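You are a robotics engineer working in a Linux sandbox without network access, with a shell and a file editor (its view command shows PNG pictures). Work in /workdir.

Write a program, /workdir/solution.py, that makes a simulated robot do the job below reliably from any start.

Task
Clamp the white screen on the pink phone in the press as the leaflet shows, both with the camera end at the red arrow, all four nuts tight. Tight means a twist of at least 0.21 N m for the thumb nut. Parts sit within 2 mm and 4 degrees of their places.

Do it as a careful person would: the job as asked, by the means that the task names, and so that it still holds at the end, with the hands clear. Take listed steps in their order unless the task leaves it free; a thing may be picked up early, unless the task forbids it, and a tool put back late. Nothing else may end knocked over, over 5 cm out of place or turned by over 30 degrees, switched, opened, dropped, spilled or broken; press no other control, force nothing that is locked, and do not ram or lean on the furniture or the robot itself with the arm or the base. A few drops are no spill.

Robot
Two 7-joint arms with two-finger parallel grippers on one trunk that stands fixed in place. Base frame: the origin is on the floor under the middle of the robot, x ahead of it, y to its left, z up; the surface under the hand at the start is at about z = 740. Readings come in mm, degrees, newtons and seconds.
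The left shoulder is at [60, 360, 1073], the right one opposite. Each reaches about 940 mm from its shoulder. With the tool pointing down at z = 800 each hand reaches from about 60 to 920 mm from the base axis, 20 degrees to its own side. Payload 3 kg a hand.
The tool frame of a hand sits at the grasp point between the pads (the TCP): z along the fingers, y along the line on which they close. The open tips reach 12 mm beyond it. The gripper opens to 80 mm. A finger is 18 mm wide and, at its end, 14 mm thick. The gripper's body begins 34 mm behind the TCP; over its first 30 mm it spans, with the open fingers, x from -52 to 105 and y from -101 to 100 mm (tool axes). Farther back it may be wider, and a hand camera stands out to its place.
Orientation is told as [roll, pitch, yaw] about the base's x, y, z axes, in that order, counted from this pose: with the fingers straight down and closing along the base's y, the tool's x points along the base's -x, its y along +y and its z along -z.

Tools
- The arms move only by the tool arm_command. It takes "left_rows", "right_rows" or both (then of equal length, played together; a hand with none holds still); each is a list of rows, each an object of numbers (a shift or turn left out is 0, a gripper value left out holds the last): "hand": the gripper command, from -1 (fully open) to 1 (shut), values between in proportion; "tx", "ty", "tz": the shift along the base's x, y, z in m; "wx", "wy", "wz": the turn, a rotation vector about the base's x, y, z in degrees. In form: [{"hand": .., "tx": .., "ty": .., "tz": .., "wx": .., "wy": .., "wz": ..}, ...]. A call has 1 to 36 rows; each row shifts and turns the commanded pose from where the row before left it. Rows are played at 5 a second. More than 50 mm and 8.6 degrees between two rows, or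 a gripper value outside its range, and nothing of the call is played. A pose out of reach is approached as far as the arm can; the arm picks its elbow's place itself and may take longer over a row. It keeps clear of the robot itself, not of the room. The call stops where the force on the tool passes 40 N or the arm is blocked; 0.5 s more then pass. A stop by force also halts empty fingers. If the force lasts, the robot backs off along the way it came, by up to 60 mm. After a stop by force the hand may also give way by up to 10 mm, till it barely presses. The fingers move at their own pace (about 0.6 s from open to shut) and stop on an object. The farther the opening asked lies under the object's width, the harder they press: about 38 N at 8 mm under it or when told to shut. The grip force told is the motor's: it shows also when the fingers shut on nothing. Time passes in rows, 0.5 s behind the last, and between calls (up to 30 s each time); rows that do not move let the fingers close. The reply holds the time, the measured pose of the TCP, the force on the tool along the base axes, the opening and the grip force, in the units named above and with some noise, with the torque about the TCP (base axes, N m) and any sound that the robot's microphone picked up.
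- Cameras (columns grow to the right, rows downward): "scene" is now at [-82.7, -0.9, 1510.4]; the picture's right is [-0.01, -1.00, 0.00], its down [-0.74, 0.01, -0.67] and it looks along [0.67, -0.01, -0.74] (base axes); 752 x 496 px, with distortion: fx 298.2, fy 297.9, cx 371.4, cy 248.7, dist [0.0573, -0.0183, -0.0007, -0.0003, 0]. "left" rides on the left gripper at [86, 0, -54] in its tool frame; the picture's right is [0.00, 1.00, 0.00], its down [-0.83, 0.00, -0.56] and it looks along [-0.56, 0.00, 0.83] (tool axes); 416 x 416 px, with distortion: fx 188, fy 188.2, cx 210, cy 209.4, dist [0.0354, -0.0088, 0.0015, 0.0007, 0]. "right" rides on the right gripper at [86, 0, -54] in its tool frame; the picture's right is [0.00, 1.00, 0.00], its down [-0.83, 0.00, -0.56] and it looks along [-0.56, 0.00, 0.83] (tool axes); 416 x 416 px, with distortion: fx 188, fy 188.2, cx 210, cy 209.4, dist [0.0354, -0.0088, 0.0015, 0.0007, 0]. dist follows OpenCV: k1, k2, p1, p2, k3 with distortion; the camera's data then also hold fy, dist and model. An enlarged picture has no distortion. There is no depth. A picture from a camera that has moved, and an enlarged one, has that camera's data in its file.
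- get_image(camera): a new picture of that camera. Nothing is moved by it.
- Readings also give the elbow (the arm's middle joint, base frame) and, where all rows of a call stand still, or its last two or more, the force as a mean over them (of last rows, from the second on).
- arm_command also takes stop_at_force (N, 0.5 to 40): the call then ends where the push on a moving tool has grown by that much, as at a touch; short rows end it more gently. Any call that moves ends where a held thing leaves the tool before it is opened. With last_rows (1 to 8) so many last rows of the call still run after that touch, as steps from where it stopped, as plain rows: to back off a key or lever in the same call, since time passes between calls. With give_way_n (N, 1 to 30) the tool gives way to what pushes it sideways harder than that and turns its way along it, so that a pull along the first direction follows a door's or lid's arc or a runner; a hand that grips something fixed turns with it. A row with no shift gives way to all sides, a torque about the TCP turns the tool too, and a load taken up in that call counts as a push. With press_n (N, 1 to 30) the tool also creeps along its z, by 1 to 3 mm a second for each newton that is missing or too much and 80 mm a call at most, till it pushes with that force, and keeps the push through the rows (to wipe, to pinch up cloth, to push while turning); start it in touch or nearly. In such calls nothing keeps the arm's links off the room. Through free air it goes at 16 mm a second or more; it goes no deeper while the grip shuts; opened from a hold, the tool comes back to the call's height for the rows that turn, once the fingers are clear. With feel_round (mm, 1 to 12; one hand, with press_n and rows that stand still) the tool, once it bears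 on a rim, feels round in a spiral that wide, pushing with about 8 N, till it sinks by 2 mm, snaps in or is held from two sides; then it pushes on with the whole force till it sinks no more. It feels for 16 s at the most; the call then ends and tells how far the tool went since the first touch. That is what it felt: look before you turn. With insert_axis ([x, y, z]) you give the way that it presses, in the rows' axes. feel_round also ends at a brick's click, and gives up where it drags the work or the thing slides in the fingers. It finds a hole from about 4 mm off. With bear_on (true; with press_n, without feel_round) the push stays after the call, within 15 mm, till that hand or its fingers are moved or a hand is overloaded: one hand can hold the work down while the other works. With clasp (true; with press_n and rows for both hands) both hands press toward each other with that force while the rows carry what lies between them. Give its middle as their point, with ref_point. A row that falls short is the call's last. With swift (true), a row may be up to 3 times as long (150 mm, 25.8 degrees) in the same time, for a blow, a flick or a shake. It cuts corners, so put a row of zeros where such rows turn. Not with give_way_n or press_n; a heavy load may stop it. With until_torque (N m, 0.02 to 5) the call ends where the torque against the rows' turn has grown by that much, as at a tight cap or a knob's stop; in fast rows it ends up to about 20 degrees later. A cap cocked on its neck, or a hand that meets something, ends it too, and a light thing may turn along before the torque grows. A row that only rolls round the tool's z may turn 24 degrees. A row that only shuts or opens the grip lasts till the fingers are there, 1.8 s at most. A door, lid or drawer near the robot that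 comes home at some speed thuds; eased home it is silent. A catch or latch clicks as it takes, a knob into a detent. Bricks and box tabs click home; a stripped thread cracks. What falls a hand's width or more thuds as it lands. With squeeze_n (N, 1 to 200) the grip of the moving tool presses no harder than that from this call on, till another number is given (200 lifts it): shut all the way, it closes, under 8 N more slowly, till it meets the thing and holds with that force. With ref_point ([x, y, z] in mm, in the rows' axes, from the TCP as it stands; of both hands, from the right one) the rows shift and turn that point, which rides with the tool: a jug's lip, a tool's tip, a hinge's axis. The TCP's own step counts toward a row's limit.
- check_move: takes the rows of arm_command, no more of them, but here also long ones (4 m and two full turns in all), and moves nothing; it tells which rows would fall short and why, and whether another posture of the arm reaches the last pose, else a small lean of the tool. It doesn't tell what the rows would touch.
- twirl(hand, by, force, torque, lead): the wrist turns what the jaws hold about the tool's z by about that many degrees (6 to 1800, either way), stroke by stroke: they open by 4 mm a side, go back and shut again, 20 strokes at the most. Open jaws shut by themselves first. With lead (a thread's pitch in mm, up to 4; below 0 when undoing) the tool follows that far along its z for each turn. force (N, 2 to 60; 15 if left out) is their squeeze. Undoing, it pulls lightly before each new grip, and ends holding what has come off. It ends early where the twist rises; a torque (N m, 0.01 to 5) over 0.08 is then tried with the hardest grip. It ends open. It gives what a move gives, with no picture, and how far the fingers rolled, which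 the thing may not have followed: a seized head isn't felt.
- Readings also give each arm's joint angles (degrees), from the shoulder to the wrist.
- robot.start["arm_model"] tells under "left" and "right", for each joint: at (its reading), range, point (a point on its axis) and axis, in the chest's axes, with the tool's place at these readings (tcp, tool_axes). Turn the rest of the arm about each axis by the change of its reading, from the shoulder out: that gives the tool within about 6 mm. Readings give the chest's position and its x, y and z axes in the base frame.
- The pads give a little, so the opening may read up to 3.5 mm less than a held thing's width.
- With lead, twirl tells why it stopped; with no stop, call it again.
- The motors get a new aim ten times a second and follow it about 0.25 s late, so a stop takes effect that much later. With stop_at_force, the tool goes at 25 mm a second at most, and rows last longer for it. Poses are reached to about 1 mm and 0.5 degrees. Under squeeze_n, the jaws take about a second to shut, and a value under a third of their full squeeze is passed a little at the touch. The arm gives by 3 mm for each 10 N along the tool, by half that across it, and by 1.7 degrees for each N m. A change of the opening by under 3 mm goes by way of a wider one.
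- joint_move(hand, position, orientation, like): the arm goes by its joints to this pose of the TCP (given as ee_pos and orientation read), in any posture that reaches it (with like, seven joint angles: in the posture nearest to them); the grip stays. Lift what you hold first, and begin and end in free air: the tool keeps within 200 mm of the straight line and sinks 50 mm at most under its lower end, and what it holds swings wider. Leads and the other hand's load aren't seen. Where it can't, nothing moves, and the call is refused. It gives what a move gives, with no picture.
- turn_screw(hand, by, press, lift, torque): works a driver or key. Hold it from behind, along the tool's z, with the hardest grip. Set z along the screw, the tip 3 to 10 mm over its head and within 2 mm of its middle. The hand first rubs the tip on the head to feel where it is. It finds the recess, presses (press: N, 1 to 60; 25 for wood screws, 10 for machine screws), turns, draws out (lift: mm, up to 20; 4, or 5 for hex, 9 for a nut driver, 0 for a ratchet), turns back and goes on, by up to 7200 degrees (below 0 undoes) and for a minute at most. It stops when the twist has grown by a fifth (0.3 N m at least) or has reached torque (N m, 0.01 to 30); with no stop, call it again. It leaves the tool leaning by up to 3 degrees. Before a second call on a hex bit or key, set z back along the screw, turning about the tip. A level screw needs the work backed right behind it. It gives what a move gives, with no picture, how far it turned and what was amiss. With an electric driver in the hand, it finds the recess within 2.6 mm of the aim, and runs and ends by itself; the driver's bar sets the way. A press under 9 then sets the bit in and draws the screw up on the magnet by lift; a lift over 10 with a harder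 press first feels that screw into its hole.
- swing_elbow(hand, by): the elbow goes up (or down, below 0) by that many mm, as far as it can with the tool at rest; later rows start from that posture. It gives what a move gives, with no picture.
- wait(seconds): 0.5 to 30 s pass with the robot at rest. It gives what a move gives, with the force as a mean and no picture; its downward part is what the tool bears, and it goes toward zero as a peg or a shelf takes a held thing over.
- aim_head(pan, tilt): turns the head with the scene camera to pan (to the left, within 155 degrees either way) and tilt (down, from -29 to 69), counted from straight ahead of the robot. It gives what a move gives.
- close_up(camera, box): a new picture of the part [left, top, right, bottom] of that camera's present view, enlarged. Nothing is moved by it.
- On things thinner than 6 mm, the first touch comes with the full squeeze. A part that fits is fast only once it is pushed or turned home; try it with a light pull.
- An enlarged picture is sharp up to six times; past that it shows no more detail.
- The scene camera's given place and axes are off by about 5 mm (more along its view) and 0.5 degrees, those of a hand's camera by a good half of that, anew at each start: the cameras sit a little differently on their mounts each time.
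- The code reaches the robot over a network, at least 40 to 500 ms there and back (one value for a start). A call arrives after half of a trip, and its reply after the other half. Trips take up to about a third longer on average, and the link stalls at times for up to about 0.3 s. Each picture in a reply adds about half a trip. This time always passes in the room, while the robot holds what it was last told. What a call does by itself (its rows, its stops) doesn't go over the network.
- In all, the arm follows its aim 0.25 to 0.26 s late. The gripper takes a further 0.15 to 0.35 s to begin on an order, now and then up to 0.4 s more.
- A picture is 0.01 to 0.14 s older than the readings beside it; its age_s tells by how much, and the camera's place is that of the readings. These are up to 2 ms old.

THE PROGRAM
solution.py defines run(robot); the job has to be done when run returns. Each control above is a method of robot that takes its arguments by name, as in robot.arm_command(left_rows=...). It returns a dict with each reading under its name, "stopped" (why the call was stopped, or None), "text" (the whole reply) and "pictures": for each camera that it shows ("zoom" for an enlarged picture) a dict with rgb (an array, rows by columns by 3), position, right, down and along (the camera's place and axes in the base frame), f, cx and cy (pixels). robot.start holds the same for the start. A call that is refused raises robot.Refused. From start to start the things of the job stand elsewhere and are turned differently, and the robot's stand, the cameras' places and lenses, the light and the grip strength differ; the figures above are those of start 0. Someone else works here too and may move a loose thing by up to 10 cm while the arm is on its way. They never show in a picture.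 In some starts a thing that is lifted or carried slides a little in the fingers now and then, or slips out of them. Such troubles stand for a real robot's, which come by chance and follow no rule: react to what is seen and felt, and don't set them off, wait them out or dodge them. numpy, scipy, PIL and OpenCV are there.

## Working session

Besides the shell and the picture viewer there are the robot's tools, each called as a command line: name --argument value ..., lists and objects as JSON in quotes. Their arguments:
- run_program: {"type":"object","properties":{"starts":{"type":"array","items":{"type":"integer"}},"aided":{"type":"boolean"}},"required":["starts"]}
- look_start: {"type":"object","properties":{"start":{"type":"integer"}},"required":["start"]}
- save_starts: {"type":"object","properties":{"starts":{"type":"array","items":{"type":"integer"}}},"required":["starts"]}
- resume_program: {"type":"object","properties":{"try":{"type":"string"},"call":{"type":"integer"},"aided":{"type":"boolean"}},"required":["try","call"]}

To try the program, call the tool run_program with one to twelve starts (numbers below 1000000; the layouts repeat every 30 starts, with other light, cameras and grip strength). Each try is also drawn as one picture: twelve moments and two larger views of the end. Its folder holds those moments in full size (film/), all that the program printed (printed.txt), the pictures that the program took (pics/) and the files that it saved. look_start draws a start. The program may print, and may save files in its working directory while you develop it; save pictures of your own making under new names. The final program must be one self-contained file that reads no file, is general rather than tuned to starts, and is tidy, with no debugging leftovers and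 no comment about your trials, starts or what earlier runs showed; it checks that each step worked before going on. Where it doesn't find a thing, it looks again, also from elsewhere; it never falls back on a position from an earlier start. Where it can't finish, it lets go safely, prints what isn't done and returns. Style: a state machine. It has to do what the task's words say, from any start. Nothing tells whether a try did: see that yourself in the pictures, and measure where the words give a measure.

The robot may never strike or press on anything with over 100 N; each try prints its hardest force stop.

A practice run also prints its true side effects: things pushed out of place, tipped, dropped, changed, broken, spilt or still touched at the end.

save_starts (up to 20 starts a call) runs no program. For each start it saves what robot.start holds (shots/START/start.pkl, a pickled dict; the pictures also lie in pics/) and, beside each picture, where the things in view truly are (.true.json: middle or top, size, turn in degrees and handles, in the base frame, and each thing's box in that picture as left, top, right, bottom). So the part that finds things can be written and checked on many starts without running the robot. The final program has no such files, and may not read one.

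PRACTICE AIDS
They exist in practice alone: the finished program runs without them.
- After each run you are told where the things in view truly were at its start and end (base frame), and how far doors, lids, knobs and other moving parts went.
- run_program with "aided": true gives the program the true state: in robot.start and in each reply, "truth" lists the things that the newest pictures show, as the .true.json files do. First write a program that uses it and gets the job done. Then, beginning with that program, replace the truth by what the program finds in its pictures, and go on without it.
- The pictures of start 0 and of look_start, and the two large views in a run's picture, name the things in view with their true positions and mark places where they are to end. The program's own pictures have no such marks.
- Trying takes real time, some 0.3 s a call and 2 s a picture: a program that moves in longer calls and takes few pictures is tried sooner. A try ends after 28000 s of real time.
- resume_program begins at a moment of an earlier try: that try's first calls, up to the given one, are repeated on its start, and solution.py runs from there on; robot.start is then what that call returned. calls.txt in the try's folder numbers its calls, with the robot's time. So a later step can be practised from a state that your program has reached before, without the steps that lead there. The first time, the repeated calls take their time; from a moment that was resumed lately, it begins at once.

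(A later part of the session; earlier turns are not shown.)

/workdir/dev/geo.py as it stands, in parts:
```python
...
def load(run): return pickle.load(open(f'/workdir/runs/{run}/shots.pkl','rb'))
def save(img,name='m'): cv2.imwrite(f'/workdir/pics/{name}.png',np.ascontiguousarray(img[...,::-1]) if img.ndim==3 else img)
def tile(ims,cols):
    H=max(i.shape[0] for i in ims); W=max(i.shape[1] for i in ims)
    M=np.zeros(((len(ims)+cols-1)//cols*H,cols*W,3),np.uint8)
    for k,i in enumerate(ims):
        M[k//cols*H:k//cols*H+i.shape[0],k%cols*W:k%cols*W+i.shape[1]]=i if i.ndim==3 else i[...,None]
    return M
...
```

```bash
cd /workdir; cat dev/p1_geometry.py
```

```text
"""Clamp the screen on the phone in the screen press, in the order of the leaflet.

Lengths are in mm, angles in degrees, forces in N; poses are in the robot's base frame
unless a name says otherwise.
"""
import itertools
import math
from dataclasses import dataclass

import cv2
import numpy as np
from scipy.ndimage import map_coordinates, maximum_filter1d
from scipy.optimize import least_squares
from scipy.spatial import ConvexHull
from scipy.spatial.transform import Rotation


# --------------------------------------------------------------------------- geometry

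X, Y, Z = np.eye(3)


def turn(rotation_vector):
    return Rotation.from_rotvec(rotation_vector, degrees=True).as_matrix()


def wrap(angle, period=360.0):
    return (angle + period / 2) % period - period / 2


def unit(vectors):
    return vectors / np.maximum(np.linalg.norm(vectors, axis=-1, keepdims=True), 1e-9)


def angle_between(a, b):
    return math.degrees(math.acos(np.clip(np.dot(a, b), -1, 1)))


class Pose:
    """A rigid placement. `pose * other` chains two poses or carries points."""

    def __init__(self, p=(0, 0, 0), R=None):
        self.p = np.array(p, float)
        self.R = np.eye(3) if R is None else np.array(R, float)

    @staticmethod
    def level(x, y, z, yaw):
        return Pose((x, y, z), turn(Z * yaw))

    def __mul__(self, other):
        if isinstance(other, Pose):
            return Pose(self * other.p, self.R @ other.R)
        return np.asarray(other, float) @ self.R.T + self.p

    def inverse(self):
        return Pose(-self.R.T @ self.p, self.R.T)

    def moved(self, shift=(0, 0, 0), rotation=(0, 0, 0)):
        """Shifted, and turned about its own origin, along the axes of the outer frame."""
        return Pose(self.p + shift, turn(rotation) @ self.R)

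    def at_height(self, z):
        return Pose((self.p[0], self.p[1], z), self.R)

    def rotation_to(self, other):
        return Rotation.from_matrix(other.R @ self.R.T).as_rotvec(degrees=True)

    def gap_to(self, other):
        return float(np.linalg.norm(other.p[:2] - self.p[:2]))

    @property
    def yaw(self):
        return math.degrees(math.atan2(self.R[1, 0], self.R[0, 0]))

    @property
    def tilt(self):
        return angle_between(self.R[:, 2], Z)


class Solid:
    """A convex body, given by its corners."""

    def __init__(self, corners):
        self.corners = np.array(corners, float)
        hull = ConvexHull(self.corners)
        self.planes = np.unique(hull.equations.round(6), axis=0)
        self.edges = []
        for i, neighbours in enumerate(hull.neighbors):
            for j in neighbours:
                one, other = hull.equations[i, :3], hull.equations[j, :3]
                if i < j and one @ other < 0.999:
                    a, b = np.intersect1d(hull.simplices[i], hull.simplices[j])
                    self.edges.append((self.corners[a], self.corners[b], one, other))

    def distance(self, points):
        """A lower bound of each point's distance; below 0 inside."""
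        return (points @ self.planes[:, :3].T + self.planes[:, 3]).max(axis=1)

    def first_hit(self, eye, points, grown=0.0):
        """Where the ray from the eye (0) through each point (1) enters; inf if it misses."""
        start = self.planes[:, :3] @ eye + self.planes[:, 3] - grown
        rate = (points - eye) @ self.planes[:, :3].T
        rate[np.abs(rate) < 1e-9] = 1e-9
        crossing = -start / rate
        enter = np.where(rate < 0, crossing, -np.inf).max(axis=1)
        leave = np.where(rate > 0, crossing, np.inf).min(axis=1)
        return np.where((enter < leave) & (leave > 0), enter, np.inf)


def prism(outline, low, high):
    return Solid([(x, y, z) for x, y in outline for z in (low, high)])


def rectangle(half_x, half_y, x=0.0, y=0.0):
    return [(x + sx * half_x, y + sy * half_y) for sx, sy in ((1, 1), (-1, 1), (-1, -1), (1, -1))]


def rounded_rectangle(half_x, half_y, radius):
    return rectangle(half_x, half_y - radius) + rectangle(half_x - radius, half_y)


def circle(radius, x=0.0, y=0.0, sides=12, phase=0.0):
    angles = np.radians(phase + np.arange(sides) * 360 / sides)
    return list(zip(x + radius * np.cos(angles), y + radius * np.sin(angles)))


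def drawn(outline, z):
    """The edges of a figure on a face that looks up."""
    corners = [np.array([x, y, z], float) for x, y in outline]
    return [(a, b, Z, Z) for a, b in zip(corners, corners[1:] + corners[:1])]


class Shape:
    """A thing as convex solids, with sample points on the edges that a camera can find."""

    def __init__(self, solids, edges=None, spacing=2.0, yellow=False):
        self.solids, self.yellow = solids, yellow
        self.corners = np.vstack([solid.corners for solid in solids])
        self.low, self.high = self.corners.min(axis=0), self.corners.max(axis=0)
        self.middle = (self.low + self.high) / 2
        self.radius = np.linalg.norm(self.high - self.low) / 2
        if edges is None:
            edges = [edge for solid in solids for edge in solid.edges]
        samples = []
        for a, b, one, other in edges:
            length = np.linalg.norm(b - a)
            count = max(1, int((length - 2) / spacing))
            for offset in (np.arange(count) - (count - 1) / 2) * spacing:
                samples.append(((a + b) / 2 + offset * unit(b - a), unit(b - a), one, other))
        self.points, self.tangents, self.face_a, self.face_b = np.array(samples).transpose(1, 0, 2)


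# --------------------------------------------------------------------------- the kit

TABLE_Z = 740.0
SIGNS = ((1, 1), (-1, 1), (-1, -1), (1, -1))

# The press: origin in the middle of its top face, x towards the red arrow.
PRESS_THICKNESS = 14.0
SOCKETS = [(64.0 * sx, 31.0 * sy) for sx, sy in SIGNS]
SOCKET_DEPTH = 5.0
POSTS = [(30.0 * sx, 48.0 * sy) for sx, sy in SIGNS]
POST_HEIGHT = 56.0
ARROW = [(80.0, 12.0), (80.0, -12.0), (92.5, 0.0)]
SOCKET_EDGES = [edge for x, y in SOCKETS for edge in drawn(rectangle(10.25, 10.25, x, y), 0)]
PRESS_SLAB = prism(rounded_rectangle(95, 65, 6), -PRESS_THICKNESS, 0)
POST_SOLIDS = [prism(circle(radius, x, y), 0, height) for x, y in POSTS
               for radius, height in ((5.5, 30), (4.0, POST_HEIGHT))]


def long_edges(solid):
    """The level edges of a slab, without its rounded corners."""
    return [edge for edge in solid.edges
            if abs(edge[0][2] - edge[1][2]) < 0.1 and np.linalg.norm(edge[0] - edge[1]) > 12]


def slab(half_width, thickness, radius, marks=()):
    body = prism(rounded_rectangle(62, half_width, radius), 0, thickness)
    return Shape([body], long_edges(body) + [e for mark in marks for e in drawn(mark, thickness)], 2.5)


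def corner_stop():
    """A square foot with two walls, on its +x and +y sides, bevelled at the top."""
    profile = ((10, 5), (10, 31), (1, 31), (-1.5, 26), (-1.5, 5))
    wall = np.array([(x, y, z) for x, z in profile for y in (-10, 10)], float)
    foot = prism(rectangle(9.85, 9.85), 0.6, 5)
    return Shape([foot, Solid(wall), Solid(wall[:, [1, 0, 2]])], spacing=1.5, yellow=True)


EMPTY_PRESS = Shape([PRESS_SLAB] + POST_SOLIDS, SOCKET_EDGES)
PRESS = Shape([PRESS_SLAB] + POST_SOLIDS,
              [e for e in long_edges(PRESS_SLAB) if e[0][2] == 0] + drawn(ARROW, 0), 2.5)

# The parts: origin in the middle of the underside, x towards the camera end.
SHAPES = {
    "corner stop": corner_stop(),
    "black pad": slab(29, 5, 6),
    "phone": slab(29, 8, 7),
    "screen": slab(29, 3, 7),
    "red pad": slab(29, 5, 6),
    "pressure plate": slab(29, 10, 6),
    "clamp bar": slab(10, 10, 0.5, [circle(4.8, x) for x in (-48, 48)]),
    "thumb nut": Shape([prism(circle(14.3, phase=15), 0.2, 13.8)], yellow=True),
}
LAYERS = ("black pad", "phone", "screen", "red pad", "pressure plate")

# The leaflet: origin in the middle of its foot, leaning away along x.
LEAFLET_SIZE = (420.0, 297.0)
LEAFLET_LEAN = 31.0


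def on_leaflet(across, up):
    lean = math.radians(LEAFLET_LEAN)
    across, up = np.broadcast_arrays(across, up)
    return np.stack([up * math.sin(lean), across, up * math.cos(lean)], axis=-1).reshape(-1, 3)


# --------------------------------------------------------------------------- the gripper

TOOL_DOWN = np.diag([-1.0, 1.0, -1.0])
FINGER_TIP = 12.0
MOUNT = Pose((86, 0, -54), np.array([[0, 1, 0], [-0.8271, 0, -0.5621], [-0.5621, 0, 0.8271]]).T)
PALM = [
    Solid([(x, y, z) for z, half in ((-34, 19), (-100, 32)) for x, y in rectangle(half, 102)]),
    prism(rectangle(13, 18, x=-40), -86, -44),
    prism(circle(90), -250, -100),
]
CAMERA_BODY = prism(rectangle(19, 15, x=87), -90, -38)


def fingers(opening):
    """Both fingers in the tool's frame, each as its pad and its shank."""
    solids = []
    for side in (1, -1):
        def ring(z, half_x, inner, outer):
            return [(x, side * (opening / 2 + y), z) for x in (-half_x, half_x) for y in (inner, outer)]
        solids.append(Solid(ring(FINGER_TIP, 9, 0, 14) + ring(-7, 9, 0, 15)))
        solids.append(Solid(ring(-7, 9, 6, 15) + ring(-26, 11, 10, 27) + ring(-34, 11, 10, 27)))
    return solids
```

```bash
cd /workdir; cat dev/p2_vision.py; cat dev/build.py; cat dev/t_scene.py
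```

```text
# --------------------------------------------------------------------------- pictures

class View:
    """One picture with the pose of its camera and whatever hides part of it."""

    def __init__(self, picture, pose=None, hidden_by=()):
        axes = np.array([picture["right"], picture["down"], picture["along"]], float).T
        self.pose = pose or Pose(picture["position"], Rotation.from_matrix(axes).as_matrix())
        self.hidden_by = list(hidden_by)
        self.rgb = cv2.GaussianBlur(np.asarray(picture["rgb"], np.float32), (0, 0), 0.8)
        self.size = np.array(self.rgb.shape[1::-1])
        self.focal = np.array([picture["f"], picture.get("fy", picture["f"])], float)
        self.centre = np.array([picture["cx"], picture["cy"]], float)
        self.distortion = np.array(picture.get("dist", np.zeros(5)), float)

    def project(self, points, pose=None):
        local = (pose or self.pose).inverse() * points
        flat = local[..., :2] / np.maximum(local[..., 2:], 1.0)
        if self.distortion.any():
            k1, k2, p1, p2 = self.distortion[:4]
            x, y = flat[..., 0], flat[..., 1]
            r2 = np.minimum(x * x + y * y, 3.0)
            gain = 1 + k1 * r2 + k2 * r2 * r2
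            flat = np.stack([x * gain + 2 * p1 * x * y + p2 * (r2 + 2 * x * x),
                             y * gain + 2 * p2 * x * y + p1 * (r2 + 2 * y * y)], axis=-1)
        return self.centre + self.focal * flat

    def on_plane(self, pixel, z):
        matrix = np.array([[self.focal[0], 0, self.centre[0]], [0, self.focal[1], self.centre[1]], [0, 0, 1]])
        flat = cv2.undistortPoints(np.array([[pixel]], float), matrix, self.distortion)[0, 0]
        ray = self.pose.R @ np.append(flat, 1)
        return self.pose.p + ray * (z - self.pose.p[2]) / min(ray[2], -1e-3)

    def pixels_per_mm(self, point):
        return self.focal[0] / max(1.0, (point - self.pose.p) @ self.pose.R[:, 2])

    def inside(self, pixels, margin=2):
        return ((pixels > margin) & (pixels < self.size - 1 - margin)).all(axis=-1)

    def sees(self, points):
        free = self.inside(self.project(points))
        for pose, solid in self.hidden_by:
            local = pose.inverse()
            free &= solid.first_hit(local * self.pose.p, local * points, grown=1.0) > 1
        return free

    def sample(self, pixels):
        where = [pixels[..., 1], pixels[..., 0]]
        return np.stack([map_coordinates(self.rgb[..., c], where, order=1, mode="nearest")
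                         for c in range(3)], axis=-1)

    def colours(self, points):
        """The colours of those of the points that are in sight."""
        return self.sample(self.project(points[self.sees(points)]))

    def grey(self):
        """The colour of neutral grey in this picture, taken from the table and the press."""
        pixels = self.rgb[::4, ::4].reshape(-1, 3) + 1
        spread = np.ptp(pixels, axis=1) / pixels.max(axis=1)
        plain = pixels[(spread <= max(0.25, np.quantile(spread, 0.1))) & (pixels.min(axis=1) > 50)]
        return np.median(plain if len(plain) else pixels, axis=0)


def yellowness(rgb):
    return 0.4 * rgb[..., 0] + 0.6 * rgb[..., 1] - rgb[..., 2]


def patch(x_range, y_range, z, step=1.0):
    x, y = np.meshgrid(np.arange(x_range[0], x_range[1] + 1e-6, step),
                       np.arange(y_range[0], y_range[1] + 1e-6, step))
    return np.stack([x, y, np.full_like(x, z)], axis=-1).reshape(-1, 3).astype(float)


# --------------------------------------------------------------------------- fitting shapes

class EdgeProbe:
    """Short lines across the edges of a shape, where a view would show them at a pose."""

    STEP = 0.5

    def __init__(self, view, shape, pose, reach_mm):
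        self.view = view
        eye = pose.inverse() * view.pose.p
        sight = unit(eye - shape.points)
        facing_a, facing_b = ((sight * face).sum(axis=1) > 0.02 for face in (shape.face_a, shape.face_b))
        outward = unit(np.cross(shape.tangents, sight))
        outward *= np.where((outward * (shape.face_a + shape.face_b)).sum(axis=1) < 0, -1, 1)[:, None]
        usable = (facing_a ^ facing_b) if shape.yellow else (facing_a | facing_b)
        for solid in shape.solids:
            if shape.yellow:
                usable &= np.isinf(solid.first_hit(eye, shape.points + 0.4 * outward))
            else:
                usable &= solid.first_hit(eye, shape.points, grown=0.3) > 0.97
        usable &= view.sees(pose * shape.points)
        self.points = shape.points[usable]
        self.pixels = view.project(pose * self.points)
        along = unit(view.project(pose * (self.points + 0.2 * shape.tangents[usable])) - self.pixels)
        across = view.project(pose * (self.points + 0.2 * outward[usable])) - self.pixels
        self.normals = unit(across - along * (across * along).sum(axis=1, keepdims=True))
        self.scale = view.pixels_per_mm(pose * shape.middle)
        self.half = int(max(2.0, reach_mm * self.scale) / self.STEP) + 1
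        offsets = np.arange(-self.half - 2, self.half + 3) * self.STEP
        lines = self.pixels[:, None] + offsets[:, None] * self.normals[:, None]
        colour = np.mean([view.sample(lines + k * along[:, None]) for k in (-1.2, 0, 1.2)], axis=0)
        inner, outer = colour[:, :-4], colour[:, 4:]
        if shape.yellow:
            self.strength = np.maximum(0, yellowness(inner) - yellowness(outer)) / 30
        else:
            self.strength = np.linalg.norm(inner - outer, axis=2) / (0.05 * (inner + outer).mean(axis=2) + 5)

    def shift(self, pose, camera=None):
        """How far, in pixels, each point lies along its line when the shape is at this pose."""
        return ((self.view.project(pose * self.points, camera) - self.pixels) * self.normals).sum(axis=1)

    def find(self):
        """Notes where each line crosses its best edge, and whether there is one."""
        offsets = np.arange(-self.half, self.half + 1)
        weighted = self.strength * np.exp(-0.7 * (offsets / self.half) ** 2)
        best = np.clip(weighted.argmax(axis=1), 1, 2 * self.half - 1)
        before, peak, after = (self.strength[np.arange(len(best)), best + k] for k in (-1, 0, 1))
        fraction = np.clip(0.5 * (before - after) / np.minimum(before - 2 * peak + after, -1e-6), -1, 1)
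        self.found = (best - self.half + fraction) * self.STEP
        self.good = (peak > 0.6) & (peak >= np.maximum(before, after) * 0.97)
        return self

    def errors(self, pose, camera=None):
        return ((self.shift(pose, camera) - self.found) / self.scale)[self.good]


def twisted(pose, pivot, twist):
    """The pose shifted by twist[:3] and turned by twist[3:] about the pivot."""
    rotation = turn(twist[3:])
    return Pose(pivot + twist[:3] + rotation @ (pose.p - pivot), rotation @ pose.R)


def freedoms(shift=(0, 0, 0), rotation=(0, 0, 0), axes=np.eye(3)):
    """The twists by which a pose may be wrong: so many mm along, and degrees about, three axes."""
    rows = [np.append(axes[:, i] * size, np.zeros(3)) for i, size in enumerate(shift) if size]
    rows += [np.append(np.zeros(3), axes[:, i] * size) for i, size in enumerate(rotation) if size]
    return np.array(rows)


def search_pose(views, shape, pose, free):
    """The pose within three freedoms at which the shape's edges lie on most edges in the views."""
    pivot = pose * shape.middle
    steps = np.linspace(-1, 1, 21)
    grid = np.array(list(itertools.product(steps, repeat=len(free))), np.float32)
    sizes = np.linalg.norm(free[:, :3], axis=1) + np.radians(np.linalg.norm(free[:, 3:], axis=1)) * shape.radius
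    votes = -0.5 * (grid ** 2).sum(axis=1)
    for view in views:
        probe = EdgeProbe(view, shape, pose, sizes.sum())
        if not len(probe.points):
            continue
        slopes = np.array([probe.shift(twisted(pose, pivot, 0.1 * twist)) * 10 for twist in free], np.float32)
        slack = max(1, round(0.05 * sizes.max() * probe.scale / probe.STEP))
        support = maximum_filter1d(np.tanh(0.6 * probe.strength), 2 * slack + 1, axis=1)
        index = np.clip(np.rint(grid @ slopes / probe.STEP).astype(int) + probe.half, 0, 2 * probe.half)
        votes = votes + support[np.arange(len(support)), index].sum(axis=1)
    return twisted(pose, pivot, grid[votes.argmax()] @ free)


def refine_pose(views, shape, pose, free, reaches=(1.5, 0.8, 0.5)):
    """The nearby pose that fits the edges best, and the share of the edges that agree with it."""
    start, pivot = pose, pose * shape.middle
    amounts = np.zeros(len(free))
    for reach in reaches:
        probes = [EdgeProbe(view, shape, pose, reach).find() for view in views]
        if sum(probe.good.sum() for probe in probes) < 10:
            return pose, 0.0

        def residuals(trial):
            moved = twisted(start, pivot, trial @ free)
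            return np.concatenate([probe.errors(moved) for probe in probes] + [0.15 * trial])

        amounts = least_squares(residuals, amounts, loss="soft_l1", f_scale=0.15).x
        pose = twisted(start, pivot, amounts @ free)
    agreeing = sum((np.abs(probe.errors(pose)) < max(0.45, 1.2 / probe.scale)).sum() for probe in probes)
    return pose, agreeing / sum(len(probe.points) for probe in probes)


def fit_pose(views, shape, pose, wide, fine=None):
    """Searches within the wide freedoms, then refines with the fine ones added."""
    pose = search_pose(views, shape, pose, wide)
    pose = search_pose(views, shape, pose, 0.25 * wide)
    return refine_pose(views, shape, pose, wide if fine is None else np.vstack([wide, fine]))


def on_table(shift, yaw):
    return freedoms((shift, shift, 0), (0, 0, yaw))


# --------------------------------------------------------------------------- finding things

@dataclass
class Part:
    """A part of the kit at a pose, with the share of its edges that a picture confirmed."""
    name: str
    pose: Pose
    quality: float = 0.0

    @property
    def shape(self):
        return SHAPES[self.name]

    @property
    def middle(self):
        return self.pose * self.shape.middle

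    def gap_to(self, other):
        return float(np.linalg.norm((self.middle - other.middle)[:2]))


def find_rectangles(view, centre, reach, patterns):
    """For each pattern (rectangles, height), the poses near the centre where its edges show best."""
    size = 1.6
    count = int(reach / size)
    axis = np.arange(-count, count + 1, dtype=np.float32) * size
    grid = np.stack(np.meshgrid(axis, axis, [0], indexing="ij"), axis=-1)[:, :, 0]
    results = []
    for rectangles, z, wanted in patterns:
        pixels = view.project(grid + (centre[0], centre[1], z)).astype(np.float32)
        top = cv2.remap(view.rgb, pixels[..., 0], pixels[..., 1], cv2.INTER_LINEAR, borderMode=cv2.BORDER_REPLICATE)
        candidates = []
        for yaw in np.arange(-90, 90, 2.5):
            upright = cv2.warpAffine(top, cv2.getRotationMatrix2D((count, count), -yaw, 1), top.shape[:2])
            level = 0.3 * upright.mean(axis=2) + 12
            steps = [np.linalg.norm(np.roll(upright, 1, k) - np.roll(upright, -1, k), axis=2) / level
                     for k in (0, 1)]
            edges = [cv2.dilate(np.tanh(1.5 * np.maximum(0, steps[k] - steps[1 - k])),
                                np.ones((3, 1) if k == 0 else (1, 3))) for k in (0, 1)]
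            sides = []
            for half_x, half_y, x, y in rectangles:
                ends = cv2.blur(edges[0], (int(1.7 * half_y / size) | 1, 1))
                flanks = cv2.blur(edges[1], (1, int(1.7 * half_x / size) | 1))
                for sign in (1, -1):
                    sides.append(np.roll(ends, (-round((x + sign * half_x) / size), -round(y / size)), (0, 1)))
                    sides.append(np.roll(flanks, (-round(x / size), -round((y + sign * half_y) / size)), (0, 1)))
            score = np.mean(np.sqrt(np.maximum(sides, 0)), axis=0)
            peaks = np.argwhere((score == cv2.dilate(score, np.ones((9, 9)))) & (score > 0.55))
            candidates += [(score[i, j], yaw, axis[i], axis[j]) for i, j in peaks]
        poses = []
        for _, yaw, x, y in sorted(candidates, reverse=True)[:600]:
            pose = Pose.level(centre[0], centre[1], z, yaw) * Pose((x, y, 0))
            if len(poses) < wanted and all(pose.gap_to(other) > 8 for other in poses):
                poses.append(pose)
        results.append(poses)
    return results


def hue_name(colour, grey):
    red, green, blue = colour / grey
    if blue > 1.9 * red and blue > 1.2 * green and blue > 0.4:
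        return "blue"
    if red > 1.7 * max(green, blue) and blue > 0.7 * green and red > 0.5:
        return "red"
    if red > 1.25 * green and blue > 1.08 * green and red > 0.6:
        return "pink"
    if max(red, green, blue) < 0.62:
        return "dark"
    return "light" if max(red, green, blue) < 1.3 * min(red, green, blue) else "other"


SLAB_COLOURS = {
    "black pad": ("dark", "dark"), "phone": ("dark", "pink"), "screen": ("dark", "light"),
    "red pad": ("red", "red"), "pressure plate": ("light", "light"), "clamp bar": ("blue", "blue"),
}


def slab_name(view, top, half_width):
    """Which flat part has its top face at this pose, by the colours of its middle and its ends."""
    across = (-0.6 * half_width, 0.6 * half_width)
    middle = view.colours(top * patch((-35, 15), across, 0, 2)), view.colours(top * patch((-15, 35), across, 0, 2))
    ends = np.vstack([view.colours(top * patch(span, across, 0)) for span in ((-60.5, -58.5), (58.5, 60.5))])
    if len(ends) < 10 or min(map(len, middle)) < 10:
        return None
    grey = view.grey()
    seen = hue_name(np.median(np.vstack(middle), axis=0), grey), hue_name(np.median(ends, axis=0), grey)
    return next((name for name, colours in SLAB_COLOURS.items()
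                 if colours == seen and SHAPES[name].high[1] == half_width), None)


def camera_end_sign(view, part):
    """+1 if the camera end of the phone or screen is at the pose's +x end, -1 if not, 0 if unclear."""
    z = part.shape.high[2]
    scores = []
    for end in (part.pose, part.pose * Pose.level(0, 0, 0, 180)):
        if part.name == "phone":
            colours = view.colours(end * patch((34, 56), (-24, 24), z - 1)) / view.grey()
            green = colours[:, 1] > 1.25 * colours[:, 0]
            scores.append(3 * green.mean() if len(colours) > 100 else None)
        else:
            bezel = view.colours(end * patch((54, 59), (-10, 10), z, 0.5)).mean(axis=1)
            scores.append(1 - np.quantile(bezel, 0.08) / np.quantile(bezel, 0.8) if len(bezel) > 100 else None)
    if None in scores or abs(scores[0] - scores[1]) < 0.12:
        return 0
    return 1 if scores[0] > scores[1] else -1


def find_slabs(view, centre, reach, z):
    """The flat parts that lie with their undersides at about this height."""
    parts = []
    patterns = [([(62, half_width, 0, 0)], z + 6, 14) for half_width in (29, 10)]
    for half_width, tops in zip((29, 10), find_rectangles(view, centre, reach, patterns)):
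        for top in tops:
            outline = slab(half_width, 0.2, 6)
            top, _ = fit_pose([view], outline, top, on_table(4, 3))
            name = slab_name(view, top, half_width)
            if name:
                pose = top.at_height(z)
                pose, quality = fit_pose([view], SHAPES[name], pose, on_table(7, 3))
                parts.append(Part(name, pose, quality))
    kept = []
    for part in sorted(parts, key=lambda part: -part.quality):
        if part.quality > 0.55 and all(part.gap_to(other) > 18 for other in kept):
            kept.append(part)
    return kept


def arrow_redness(view, pose):
    colours = view.colours(pose * patch((81, 86), (-4, 4), 0)) + 1
    return float(np.mean(colours[:, 0] > 1.5 * colours[:, 1])) if len(colours) else 0.0


def find_press(view, centre, reach, z, empty):
    """The pose of the press, known by its outline and its red arrow, or None."""
    rectangles = [(95, 65, 0, 0)] + ([(10.25, 10.25, x, y) for x, y in SOCKETS] if empty else [])
    for pose in find_rectangles(view, centre, reach, [(rectangles, z, 8)])[0]:
        for turned in (pose, pose * Pose.level(0, 0, 0, 180)):
            turned, quality = fit_pose([view], EMPTY_PRESS if empty else PRESS, turned, on_table(6, 3))
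            if quality > 0.5 and arrow_redness(view, turned) > 0.5:
                return turned
    return None


def find_leaflet(view, press):
    """The pose at which the leaflet's white margin stands out best behind the press."""
    width, height = LEAFLET_SIZE

    def border(inset):
        across, up = np.linspace(-0.47, 0.47, 14) * width, np.linspace(0.05, 0.95, 10) * height
        return np.vstack([on_leaflet(across, inset), on_leaflet(across, height - inset),
                          on_leaflet(width / 2 - inset, up), on_leaflet(inset - width / 2, up)])

    def best(around, reach, step, yaws):
        places = patch((-reach[0], reach[0]), (-reach[1], reach[1]), 0, step) + around
        scored = []
        for yaw in yaws:
            inner, outer = (view.project(border(inset) @ turn(Z * yaw).T + places[:, None]).astype(np.float32)
                            for inset in (4, -4))
            shown = view.inside(inner) & view.inside(outer)
            inner, outer = (cv2.remap(view.rgb, p[..., 0], p[..., 1], cv2.INTER_LINEAR) for p in (inner, outer))
            paper = np.median(inner[:, :14], axis=1, keepdims=True)
            odd_inside, odd_outside = (np.minimum(np.linalg.norm(c - paper, axis=2) / 30, 1) for c in (inner, outer))
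            score = ((odd_outside - odd_inside) * shown).mean(axis=1) * (paper.mean(axis=(1, 2)) > brightness)
            scored.append((score.max(), yaw, *places[score.argmax()]))
        score, yaw, x, y, z = max(scored)
        return score, Pose.level(x, y, z, yaw)

    brightness = 0.9 * view.grey().mean()
    _, pose = best(press.p + (210, 0, -PRESS_THICKNESS), (140, 250), 5, np.arange(-26, 27, 1.5))
    score, pose = best(pose.p, (8, 8), 1, pose.yaw + np.arange(-2, 2.1, 0.4))
    return pose if score > 0.3 else None


# The faces that a small part can rest on, as turns from upright.
RESTING_TURNS = {
    "corner stop": [(0, 0, 0), (90, 0, 0), (-90, 0, 0), (0, 90, 0), (0, -90, 0), (180, 0, 0)],
    "thumb nut": [(0, 0, 0), (90, 0, 0)],
}


def resting_pose(name, rotation, x, y, z, yaw):
    """The pose of a part that rests on a surface, with its middle over (x, y)."""
    shape = SHAPES[name]
    matrix = turn(Z * yaw) @ turn(rotation)
    drop = 0 if not any(rotation) else (shape.corners @ matrix.T)[:, 2].min()
    return Pose(np.array([x, y, z - drop]) - (matrix @ shape.middle) * (1, 1, 0), matrix)


def silhouette(view, shape, pose, origin, size):
    mask = np.zeros(size[::-1], np.uint8)
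    for solid in shape.solids:
        hull = cv2.convexHull(np.rint((view.project(pose * solid.corners) - origin) * 16).astype(np.int32))
        cv2.fillConvexPoly(mask, hull, 1, shift=4)
    return mask


def yellow_mask(view):
    red, green, blue = np.moveaxis(view.rgb / view.grey() + 0.02, 2, 0)
    return ((blue < 0.58 * green) & (green > 0.62 * red) & (green < 1.1 * red) & (red > 0.3)).astype(np.uint8)


def match_small_part(view, mask, pixel, z, fallen):
    """The stop or nut whose silhouette explains the yellow round this pixel best."""
    place = view.on_plane(pixel, z + 12)
    scale = view.pixels_per_mm(place)
    half, slack = int(30 * scale) + 4, int(16 * scale)
    padded = cv2.copyMakeBorder(mask, *[half + slack] * 4, cv2.BORDER_CONSTANT).astype(np.float32)
    column, row = np.rint(pixel).astype(int)
    window = padded[row:row + 2 * (half + slack) + 1, column:column + 2 * (half + slack) + 1]
    rim = np.ones((2 * max(1, round(2 * scale)) + 1,) * 2, np.uint8)
    matches = []
    for name, rotations in RESTING_TURNS.items():
        for rotation in rotations if fallen else rotations[:1]:
            span = 360 if name == "corner stop" else 180 if any(rotation) else 30
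            for yaw in range(0, span, 15):
                pose = resting_pose(name, rotation, place[0], place[1], z, yaw)
                body = silhouette(view, SHAPES[name], pose, (column - half, row - half), (2 * half + 1,) * 2)
                ring = cv2.dilate(body, rim) - body
                template = (body / max(1, body.sum()) - 0.4 * ring / max(1, ring.sum())).astype(np.float32)
                _, score, _, offset = cv2.minMaxLoc(cv2.matchTemplate(window, template, cv2.TM_CCORR))
                shift = view.on_plane(np.add(pixel, offset) - slack, z + 12) - place
                matches.append((score, len(matches), name, pose.moved(shift)))
    parts = []
    for score, _, name, pose in sorted(matches, reverse=True)[:8]:
        if score > 0.65:
            pose, quality = refine_pose([view], SHAPES[name], pose, on_table(4, 15), (2.5, 1.5, 0.8, 0.5))
            parts.append(Part(name, pose, quality))
    return max(parts, key=lambda part: part.quality, default=None)


def find_small_parts(view, z, wanted, fallen=False):
    """The stops and nuts in a view, at those places for which wanted(place) holds."""
    mask = yellow_mask(view)
    unexplained = mask.copy()
    parts = []
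    for _ in range(40):
        filled = cv2.morphologyEx(unexplained, cv2.MORPH_CLOSE, np.ones((3, 3), np.uint8))
        count, labels, stats, centres = cv2.connectedComponentsWithStats(filled)
        blobs = []
        for i in range(1, count):
            place = view.on_plane(centres[i], z + 12)
            area = stats[i, cv2.CC_STAT_AREA] / view.pixels_per_mm(place) ** 2
            if 220 < area < 7000 and wanted(place):
                blobs.append((area, i))
        if not blobs:
            break
        area, i = min(blobs)
        blob = (labels == i).astype(np.uint8)
        pixel = centres[i] if area < 1100 else cv2.minMaxLoc(cv2.distanceTransform(blob, cv2.DIST_L2, 3))[3]
        part = match_small_part(view, mask, np.array(pixel, float), z, fallen)
        if part and part.quality > 0.5 and all(part.gap_to(other) > 15 for other in parts):
            parts.append(part)
            blob = cv2.dilate(silhouette(view, part.shape, part.pose, (0, 0), tuple(view.size)), np.ones((5, 5)))
        unexplained[blob > 0] = 0
    return parts


import sys,os
d='/workdir/dev/'
src=''.join(open(d+f).read() for f in ['p1_geometry.py','p2_vision.py','p3_arm.py','p4_job.py'] if os.path.exists(d+f))
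open(d+'sol.py','w').write(src)
for f in sys.argv[1:]: src+='\n\n'+open(d+f).read()
open('/workdir/solution.py','w').write(src)
import sol,json,time,geo,sys
from sol import *
def truth(s):
    T={}
    for c in ['scene','left','right']:
        for t in json.load(open(f'/workdir/shots/{s}/pics/000_{c}.true.json'))['things']: T[(t['name'],tuple(t['centre']))]=t
    return list(T.values())
def draw(im,v,shape,pose,col):
    for so in shape.solids:
        for a,b,_,_ in so.edges:
            p=np.rint(v.project(pose*np.array([a,b]))*16).astype(int); cv2.line(im,tuple(p[0]),tuple(p[1]),col,1,cv2.LINE_AA,4)
if __name__=='__main__':
  ims=[]
  for s in range(10):
    pic=geo.load(f'007_start{s}')[1]; v=View(pic); T=truth(s); t0=time.time()
    c=v.on_plane(v.size/2,750)
    P=find_press(v,c,400,754,True); t1=time.time()
    L=find_leaflet(v,P); t2=time.time()
    parts=find_slabs(v,P.p+[-60,0,0],420,755); t3=time.time()
    parts+=find_small_parts(v,740,lambda p:(L.inverse()*p)[0]<0); t4=time.time()
    print(s,'press',P.p.round(),round(P.yaw,1),'reach',[round(np.hypot(P.p[0]-60,P.p[1]-y)) for y in(360,-360)],'leaf',L and (L.p.round(),round(L.yaw,1)),np.diff([t0,t1,t2,t3,t4]).round(1))
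    o=[]
    for p in parts:
        t=min(T,key=lambda t:np.hypot(*(p.middle-t['centre'])[:2])+1000*('board' in t['name']))
        ok=p.name.split()[-1] in t['name'] and ('pad' not in p.name or p.name.split()[0] in t['name'])
        per={'thumb nut':30,'corner stop':360}.get(p.name,180)
        o.append(f"{p.name.split()[-1]}{'' if ok else '!!WRONG'} {np.hypot(*(p.middle-t['centre'])[:2]):.0f} {wrap(p.pose.yaw-t['yaw'],per):.0f} q{p.quality:.2f}")
    print('   ',len(parts),'|'.join(o))
```

```bash
cd /workdir; cat dev/geo.py; cat dev/lib0.py; cat dev/fit1.py; cat dev/mont.py; cat shots/0/pics/000_scene.true.json | head -c 5000
```

```text
import numpy as np, cv2, pickle
from scipy.spatial.transform import Rotation as Rot
from scipy.optimize import least_squares
from scipy.ndimage import map_coordinates, gaussian_filter
R0=np.diag([-1.,1.,-1.])
class View:
    def __init__(s,pic,delta=None):
        s.rgb=pic['rgb']; s.p0=np.array(pic['position'],float)
        A=np.array([pic['right'],pic['down'],pic['along']],float).T
        U,_,Vt=np.linalg.svd(A); s.A0=U@Vt
        s.f0=pic['f']; s.fy0=pic.get('fy',pic['f']); s.cx=pic['cx']; s.cy=pic['cy']; s.dist=np.array(pic.get('dist',[0]*5),float)
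        s.set(np.zeros(6) if delta is None else delta)
    def set(s,d):
        s.p=s.p0+s.A0@d[:3]; s.A=s.A0@Rot.from_rotvec(np.radians(d[3:6])).as_matrix()
        k=1+d[6]/100 if len(d)>6 else 1
        s.f=s.f0*k; s.fy=s.fy0*k; s.k=k
    def proj(s,P):
        q=(np.asarray(P,float)-s.p)@s.A
        x=q[...,0]/q[...,2]; y=q[...,1]/q[...,2]
        k1,k2,p1,p2,k3=s.dist; r=x*x+y*y; g=1+k1*r+k2*r*r
        xd=x*g+2*p1*x*y+p2*(r+2*x*x); yd=y*g+p1*(r+2*y*y)+2*p2*x*y
        return np.stack([s.cx+s.f*xd,s.cy+s.fy*yd],-1)
    def ray(s,uv):
        uv=np.asarray(uv,float)
        xd=(uv[...,0]-s.cx)/s.f; yd=(uv[...,1]-s.cy)/s.fy
        x,y=xd,yd; k1,k2,p1,p2,k3=s.dist
        for _ in range(6):
            r=x*x+y*y; g=1+k1*r+k2*r*r
            x,y=(xd-2*p1*x*y-p2*(r+2*x*x))/g,(yd-p1*(r+2*y*y)-2*p2*x*y)/g
        return np.stack([x,y,np.ones_like(x)],-1)@s.A.T
    def plane(s,uv,z):
        d=s.ray(uv); return s.p+d*((z-s.p[2])/d[...,2])[...,None]
    def top(s,c,z,half,res):
        n=[int(2*h/res) for h in half]
        X,Y=np.meshgrid(c[0]+half[0]-np.arange(n[0])*res,c[1]+half[1]-np.arange(n[1])*res,indexing='ij')
        uv=s.proj(np.stack([X,Y,np.full_like(X,z)],-1)).astype(np.float32)
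        return cv2.remap(s.rgb,uv[...,0],uv[...,1],cv2.INTER_CUBIC)
def load(run): return pickle.load(open(f'/workdir/runs/{run}/shots.pkl','rb'))
def save(img,name='m'): cv2.imwrite(f'/workdir/pics/{name}.png',np.ascontiguousarray(img[...,::-1]) if img.ndim==3 else img)
def tile(ims,cols):
    H=max(i.shape[0] for i in ims); W=max(i.shape[1] for i in ims)
    M=np.zeros(((len(ims)+cols-1)//cols*H,cols*W,3),np.uint8)
    for k,i in enumerate(ims):
        M[k//cols*H:k//cols*H+i.shape[0],k%cols*W:k%cols*W+i.shape[1]]=i if i.ndim==3 else i[...,None]
    return M
MOUNT=np.array([86.,0,-54]); 
_a=np.radians(34.2); MAX=np.array([[0,1,0],[-np.cos(_a),0,-np.sin(_a)],[-np.sin(_a),0,np.cos(_a)]]).T
def from_tcp(s):
    pic=dict(s['pic']); R=Rot.from_euler('xyz',s['ori'],degrees=True).as_matrix()@R0
    pic['position']=np.array(s['pos'])+R@MOUNT; A=R@MAX
    pic['right'],pic['down'],pic['along']=A.T
    return pic
def rz(a):
    a=np.radians(a); return np.array([[np.cos(a),-np.sin(a),0],[np.sin(a),np.cos(a),0],[0,0,1]])
def edges(v,img,P,N,T,reach,sign,minmag=4):
    uv=v.proj(P); t=v.proj(P+0.1*T)-uv; t/=np.linalg.norm(t,axis=1)[:,None]
    n=np.stack([t[:,1],-t[:,0]],1); o=v.proj(P+0.1*N)-uv; n*=np.sign((n*o).sum(1))[:,None]
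    sc=(o*n).sum(1)/0.1
    k=np.arange(-reach,reach+.01,.25)
    pts=uv[:,None,None]+k[None,:,None,None]*n[:,None,None]+np.array([-1,0,1.])[None,None,:,None]*t[:,None,None]
    pr=map_coordinates(img,[pts[...,1],pts[...,0]],order=1,cval=np.nan).mean(2)
    g=(pr[:,4:]-pr[:,:-4]); g=np.abs(g) if sign==0 else g*sign
    g=np.nan_to_num(g,nan=-1)
    i=np.clip(g.argmax(1),1,g.shape[1]-2); r=np.arange(len(i))
    a,b,c=g[r,i-1],g[r,i],g[r,i+1]
    off=k[i+2]+.25*np.clip(0.5*(a-c)/np.minimum(a-2*b+c,-1e-6),-1,1)
    ok=(b>minmag)&np.isfinite(pr).all(1)
    return uv+off[:,None]*n,n,ok,sc
def box(x0,x1,y0,y1,z0,z1): return np.array([[x,y,z] for x in(x0,x1) for y in(y0,y1) for z in(z0,z1)],float)
def silhouette(v,pieces,step=1.5,hide=()):
    hulls=[]
    for W in pieces:
        uv=v.proj(W); idx=cv2.convexHull(uv.astype(np.float32),returnPoints=False)[:,0]
        hulls.append((idx,uv[idx]))
    out=[]
    for k,(W,(idx,uv)) in enumerate(zip(pieces,hulls)):
        c=uv.mean(0)
        for i,j in zip(idx,np.roll(idx,-1)):
            L=np.linalg.norm(W[j]-W[i]); n=int(L/step)
            if n<1: continue
            for a in (np.arange(n)+.5)/n:
                if min(a,1-a)*L<1: continue
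                q=v.proj(W[i]*(1-a)+W[j]*a); t=v.proj(W[j])-v.proj(W[i]); t/=np.linalg.norm(t); nn=np.array([t[1],-t[0]]); nn*=np.sign(nn@(q-c))
                if any(cv2.pointPolygonTest(h[1].astype(np.float32),tuple(q+nn*1.5),False)>=0 for m,h in enumerate(hulls) if m!=k): continue
                out.append((k,i,j,a,q,nn))
    return out
def search(img,uv,n,reach,sign,minmag=4):
    t=np.stack([n[:,1],-n[:,0]],1)
    k=np.arange(-reach,reach+.01,.25)
    pts=uv[:,None,None]+k[None,:,None,None]*n[:,None,None]+np.array([-1,0,1.])[None,None,:,None]*t[:,None,None]
    pr=map_coordinates(img,[pts[...,1],pts[...,0]],order=1,cval=np.nan).mean(2)
    g=(pr[:,4:]-pr[:,:-4]); g=np.abs(g) if sign==0 else g*sign
    g=np.nan_to_num(g,nan=-1)
    i=np.clip(g.argmax(1),1,g.shape[1]-2); r=np.arange(len(i))
    a,b,c=g[r,i-1],g[r,i],g[r,i+1]
    off=k[i+2]+.25*np.clip(0.5*(a-c)/np.minimum(a-2*b+c,-1e-6),-1,1)
    ok=(b>minmag)&np.isfinite(pr).all(1)
    return uv+off[:,None]*n,ok
import numpy as np, cv2, math, pickle
from scipy.spatial.transform import Rotation as Rot
R0=np.diag([-1.,1.,-1.])
class Bot:
    def __init__(s,robot):
        s.robot=robot; s.r=robot.start; s.shots=[]
    def pos(s,h): return np.array(s.r[h+'_ee_pos'],float)
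    def rot(s,h): return Rot.from_euler('xyz',s.r[h+'_orientation'],degrees=True)
    def rows(s,h,p=None,o=None,hand=None,step=45.,ang=8.):
        p=s.pos(h) if p is None else np.array(p,float)
        q=s.rot(h) if o is None else Rot.from_euler('xyz',o,degrees=True)
        d=p-s.pos(h); w=(q*s.rot(h).inv()).as_rotvec(degrees=True)
        n=max(1,math.ceil(np.linalg.norm(d)/step),math.ceil(np.linalg.norm(w)/ang))
        row=dict(tx=d[0]/n/1000,ty=d[1]/n/1000,tz=d[2]/n/1000,wx=w[0]/n,wy=w[1]/n,wz=w[2]/n)
        if hand is not None: row['hand']=hand
        return [dict(row) for _ in range(n)]
    def go(s,h,p=None,o=None,hand=None,step=45.,ang=8.,rest=2,**kw):
        rows=s.rows(h,p,o,hand,step,ang)+[{'tx':0}]*rest
        s.r=s.robot.arm_command(**{h+'_rows':rows},**kw)
        s.show(h,f'go {p} {o}')
        return s.r
    def cmd(s,h,rows,tag='',**kw):
        s.r=s.robot.arm_command(**{h+'_rows':rows},**kw)
        s.show(h,tag)
        return s.r
    def wait(s,h,t=1.):
        s.r=s.robot.wait(seconds=t); s.show(h,'   wait')
    def show(s,h,tag=''):
        r=s.r
        print(tag,'->','t',r['t'],r[h+'_ee_pos'],r[h+'_orientation'],'F',r[h+'_force'],'T',r[h+'_ft_torque'],'w',r[h+'_width'],r[h+'_grasp_force'],'J',r[h+'_joint angles'],'stop',r['stopped'])
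    def cam(s,h):
        R=s.rot(h).as_matrix()@R0
        return dict(position=s.pos(h)+R@[86,0,-54],right=R@[0,1,0],down=R@[-.827,0,-.562],along=R@[-.562,0,.827],f=188,cx=210,cy=209)
    def keep(s,h,r,key,tag):
        s.shots.append(dict(tag=tag,hand=h,pic=r['pictures'][key],pos=r.get(h+'_ee_pos',s.r[h+'_ee_pos']),ori=r.get(h+'_orientation',s.r[h+'_orientation']),width=r.get(h+'_width')))
    def snap(s,h,tag=''):
        r=s.robot.get_image(camera=h); s.keep(h,r,h,tag)
    def zoom(s,h,pt,half,tag=''):
        c=s.cam(h)
        d=np.array(pt)-c['position']; z=d@c['along']
        u=c['cx']+c['f']*(d@c['right'])/z; v=c['cy']+c['f']*(d@c['down'])/z
        hp=min(207,max(35,half*c['f']/z))
        u=np.clip(u,hp,416-hp); v=np.clip(v,hp,416-hp)
        r=s.robot.close_up(camera=h,box=[int(u-hp),int(v-hp),int(u+hp),int(v+hp)])
        s.keep(h,r,'zoom',tag)
        return r
    def save(s):
        pickle.dump(s.shots,open('shots.pkl','wb'))
class Trk(Bot):
    "tracks the commanded pose"
    def sync(s,h): s.c=s.pos(h)
    def to(s,h,p,step=45.,rest=1,tag='',**kw):
        d=np.array(p,float)-s.c; n=max(1,math.ceil(np.linalg.norm(d)/step))
        s.c=np.array(p,float)
        s.r=s.robot.arm_command(**{h+'_rows':[dict(tx=d[0]/n/1000,ty=d[1]/n/1000,tz=d[2]/n/1000)]*n+[{'tx':0}]*rest},**kw)
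        s.brief(h,tag+f' cmd {s.c.round(1)}')
    def brief(s,h,tag):
        r=s.r; print(tag,r['t'],r[h+'_ee_pos'],r[h+'_orientation'],'F',r[h+'_force'],'T',r[h+'_ft_torque'],r[h+'_width'],r['stopped'],[l for l in r['text'].split('\n') if not l.startswith(('left','right','chest','head','t:'))])
from geo import *
import sys
S=[s for s in load('004_start0') if s['tag'] in sys.argv[2].split(',')]
V=[View(from_tcp(s) if sys.argv[1]=='tcp' else s['pic']) for s in S]
G=[gaussian_filter(v.rgb.astype(float).mean(2),0.7) for v in V]
def model(a,b,h):
    P=[];N=[];T=[]
    for sx in(-1,1):
        for sy in(-1,1):
            for n in([1,0,0],[-1,0,0],[0,1,0],[0,-1,0]):
                n=np.array(n,float); t=np.array([-n[1],n[0],0])
                for u in np.linspace(-7,7,8):
                    P.append(np.array([sx*a,sy*b,0])+n*h+t*u);N.append(n);T.append(t)
    return np.array(P),np.array(N),np.array(T)
x=np.array([0,0,0,0,0,0,0, 715,-20,755,-90, 62.2,30,10.1,0,0.])
def world(x):
    P,N,T=model(*x[11:14]); R=Rot.from_rotvec(np.radians([x[14],x[15],0])).as_matrix()@rz(x[10]); return P@R.T+x[7:10],N@R.T,T@R.T
for mm in (7,5,3,2,1,1,1):
    P,N,T=world(x); obs=[]
    for v,g in zip(V,G):
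        v.set(x[:7]); reach=max(2.5,round(mm*v.f/np.linalg.norm(v.p-x[7:10])))
        obs.append(edges(v,g,P,N,T,reach,1))
    def res(x,split=False):
        P,N,T=world(x); out=[]
        for v,(q,n,ok,sc) in zip(V,obs):
            v.set(x[:7]); d=np.linalg.norm(P-v.p,axis=1)/v.f
            out.append((((v.proj(P)-q)*n).sum(1)*d)[ok])
        if split: return out
        return np.concatenate(out+[(x[11:14]-[62.2,30,10.1])*(10 if mm>2 else 0),x[14:16]*(10 if mm>1 else 0),x[6:7]*(10 if mm>1 else 0)])
    x=least_squares(res,x,loss='soft_l1',f_scale=0.1*mm).x
    r=res(x); print(mm,x.round(2).tolist(),len(r),np.median(abs(r)).round(3))
print([round(float(np.median(abs(r))),2) if len(r) else None for r in res(x,True)])
np.save('/tmp/x_%s.npy'%sys.argv[1],x)
import cv2, sys, numpy as np, os
def mont(files,out,cols=3,size=None,rot=False):
    ims=[]
    for f in files:
        im=cv2.imread(f)
        if size: im=cv2.resize(im,(size*im.shape[1]//im.shape[0],size),interpolation=cv2.INTER_CUBIC)
        cv2.putText(im,os.path.basename(f)[:-4],(5,18),0,0.55,(0,255,255),2)
        ims.append(im)
    H=max(i.shape[0] for i in ims); W=max(i.shape[1] for i in ims)
    rows=(len(ims)+cols-1)//cols
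    M=np.zeros((rows*H,cols*W,3),np.uint8)
    for k,i in enumerate(ims):
        M[k//cols*H:k//cols*H+i.shape[0],k%cols*W:k%cols*W+i.shape[1]]=i
    cv2.imwrite(out,M)
if __name__=='__main__':
    mont(sys.argv[3:],'/workdir/pics/m.png',int(sys.argv[1]),int(sys.argv[2]) or None)
{"time_s": 0.0, "things": [{"name": "corner stop", "centre": [532.0, 54.0, 755.0], "size": [20.0, 20.0, 31.0], "yaw": 84.0, "tilt": 0, "foot_top_z": [740.0, 771.0], "box": [348, 259, 355, 270]}, {"name": "corner stop", "centre": [551.0, -94.0, 755.0], "size": [20.0, 20.0, 31.0], "yaw": -130.0, "tilt": 0, "foot_top_z": [740.0, 771.0], "box": [392, 253, 401, 266]}, {"name": "corner stop", "centre": [461.0, 97.0, 755.0], "size": [20.0, 20.0, 31.0], "yaw": 145.0, "tilt": 0, "foot_top_z": [740.0, 771.0], "box": [332, 278, 342, 289]}, {"name": "corner stop", "centre": [512.0, 1.0, 755.0], "size": [20.0, 20.0, 31.0], "yaw": 175.0, "tilt": 0, "foot_top_z": [740.0, 771.0], "box": [364, 264, 371, 274]}, {"name": "black rubber pad", "centre": [540.0, 185.0, 757.0], "size": [124.0, 58.0, 5.0], "yaw": -90.0, "tilt": 0, "foot_top_z": [755.0, 760.0], "box": [291, 255, 331, 270]}, {"name": "pink phone body", "centre": [640.0, 185.0, 759.0], "size": [124.0, 58.0, 8.0], "yaw": -90.0, "tilt": 0, "foot_top_z": [755.0, 763.0], "box": [296, 233, 334, 247]}, {"name": "white phone screen", "centre": [740.0, 185.0, 756.0], "size": [124.0, 58.0, 3.0], "yaw": -90.0, "tilt": 0, "foot_top_z": [755.0, 758.0], "box": [301, 216, 335, 227]}, {"name": "red rubber pad", "centre": [559.0, -220.0, 757.0], "size": [124.0, 58.0, 5.0], "yaw": -91.0, "tilt": 0, "foot_top_z": [755.0, 760.0], "box": [414, 250, 455, 264]}, {"name": "pressure plate", "centre": [654.0, -221.0, 760.0], "size": [124.0, 58.0, 10.0], "yaw": -91.0, "tilt": 0, "foot_top_z":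 [755.0, 765.0], "box": [412, 230, 450, 244]}, {"name": "clamp bar", "centre": [729.0, -222.0, 760.0], "size": [124.0, 20.0, 10.0], "yaw": -91.0, "tilt": 0, "foot_top_z": [755.0, 765.0], "box": [411, 220, 445, 225]}, {"name": "clamp bar", "centre": [784.0, -222.0, 760.0], "size": [124.0, 20.0, 10.0], "yaw": -91.0, "tilt": 0, "foot_top_z": [755.0, 765.0], "box": [410, 209, 443, 215]}, {"name": "thumb nut", "centre": [603.0, 73.0, 747.0], "size": [28.0, 28.0, 14.0], "yaw": 0.0, "tilt": 0, "foot_top_z": [740.0, 754.0], "box": [343, 246, 351, 253]}, {"name": "thumb nut", "centre": [561.0, -33.0, 747.0], "size": [28.0, 28.0, 14.0], "yaw": 164.0, "tilt": 0, "foot_top_z": [740.0, 754.0], "box": [374, 255, 382, 263]}, {"name": "thumb nut", "centre": [482.0, -101.0, 747.0], "size": [28.0, 28.0, 14.0], "yaw": 77.0, "tilt": 0, "foot_top_z": [740.0, 754.0], "box": [396, 273, 404, 282]}, {"name": "thumb nut", "centre": [604.0, -89.0, 747.0], "size": [28.0, 28.0, 14.0], "yaw": -59.0, "tilt": 0, "foot_top_z": [740.0, 754.0], "box": [390, 246, 398, 253]}, {"name": "phone parts board", "centre": [640.0, 185.0, 747.0], "size": [150.0, 300.0, 15.0], "yaw": -90.0, "tilt": 0, "foot_top_z": [740.0, 755.0], "box": [286, 214, 340, 278]}]}
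```

View /workdir/start0/pics/000_scene.png

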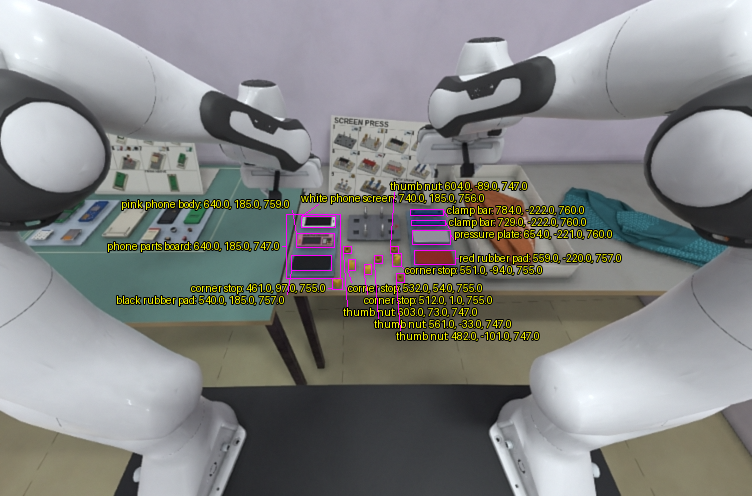

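```bash
cd /workdir/dev; python3 build.py; timeout 560 python3 t_scene.py
```

```text
Traceback (most recent call last):
  File "/workdir/dev/t_scene.py", line 20, in <module>
    parts+=find_small_parts(v,740,lambda p:(L.inverse()*p)[0]<0); t4=time.time()
           ~~~~~~~~~~~~~~~~^^^^^^^^^^^^^^^^^^^^^^^^^^^^^^^^^^^^^
  File "/workdir/dev/sol.py", line 675, in find_small_parts
    if 220 < area < 7000 and wanted(place):
                             ~~~~~~^^^^^^^
  File "/workdir/dev/t_scene.py", line 20, in <lambda>
    parts+=find_small_parts(v,740,lambda p:(L.inverse()*p)[0]<0); t4=time.time()
                                            ^^^^^^^^^
AttributeError: 'NoneType' object has no attribute 'inverse'
```

```bash
cd /workdir/dev; python3 -c "
import geo
ims=[geo.load(f'007_start{s}')[1]['rgb'] for s in (0,3,5,8)]
geo.save(geo.tile(ims,2))
"
```

```text
(no output)
```

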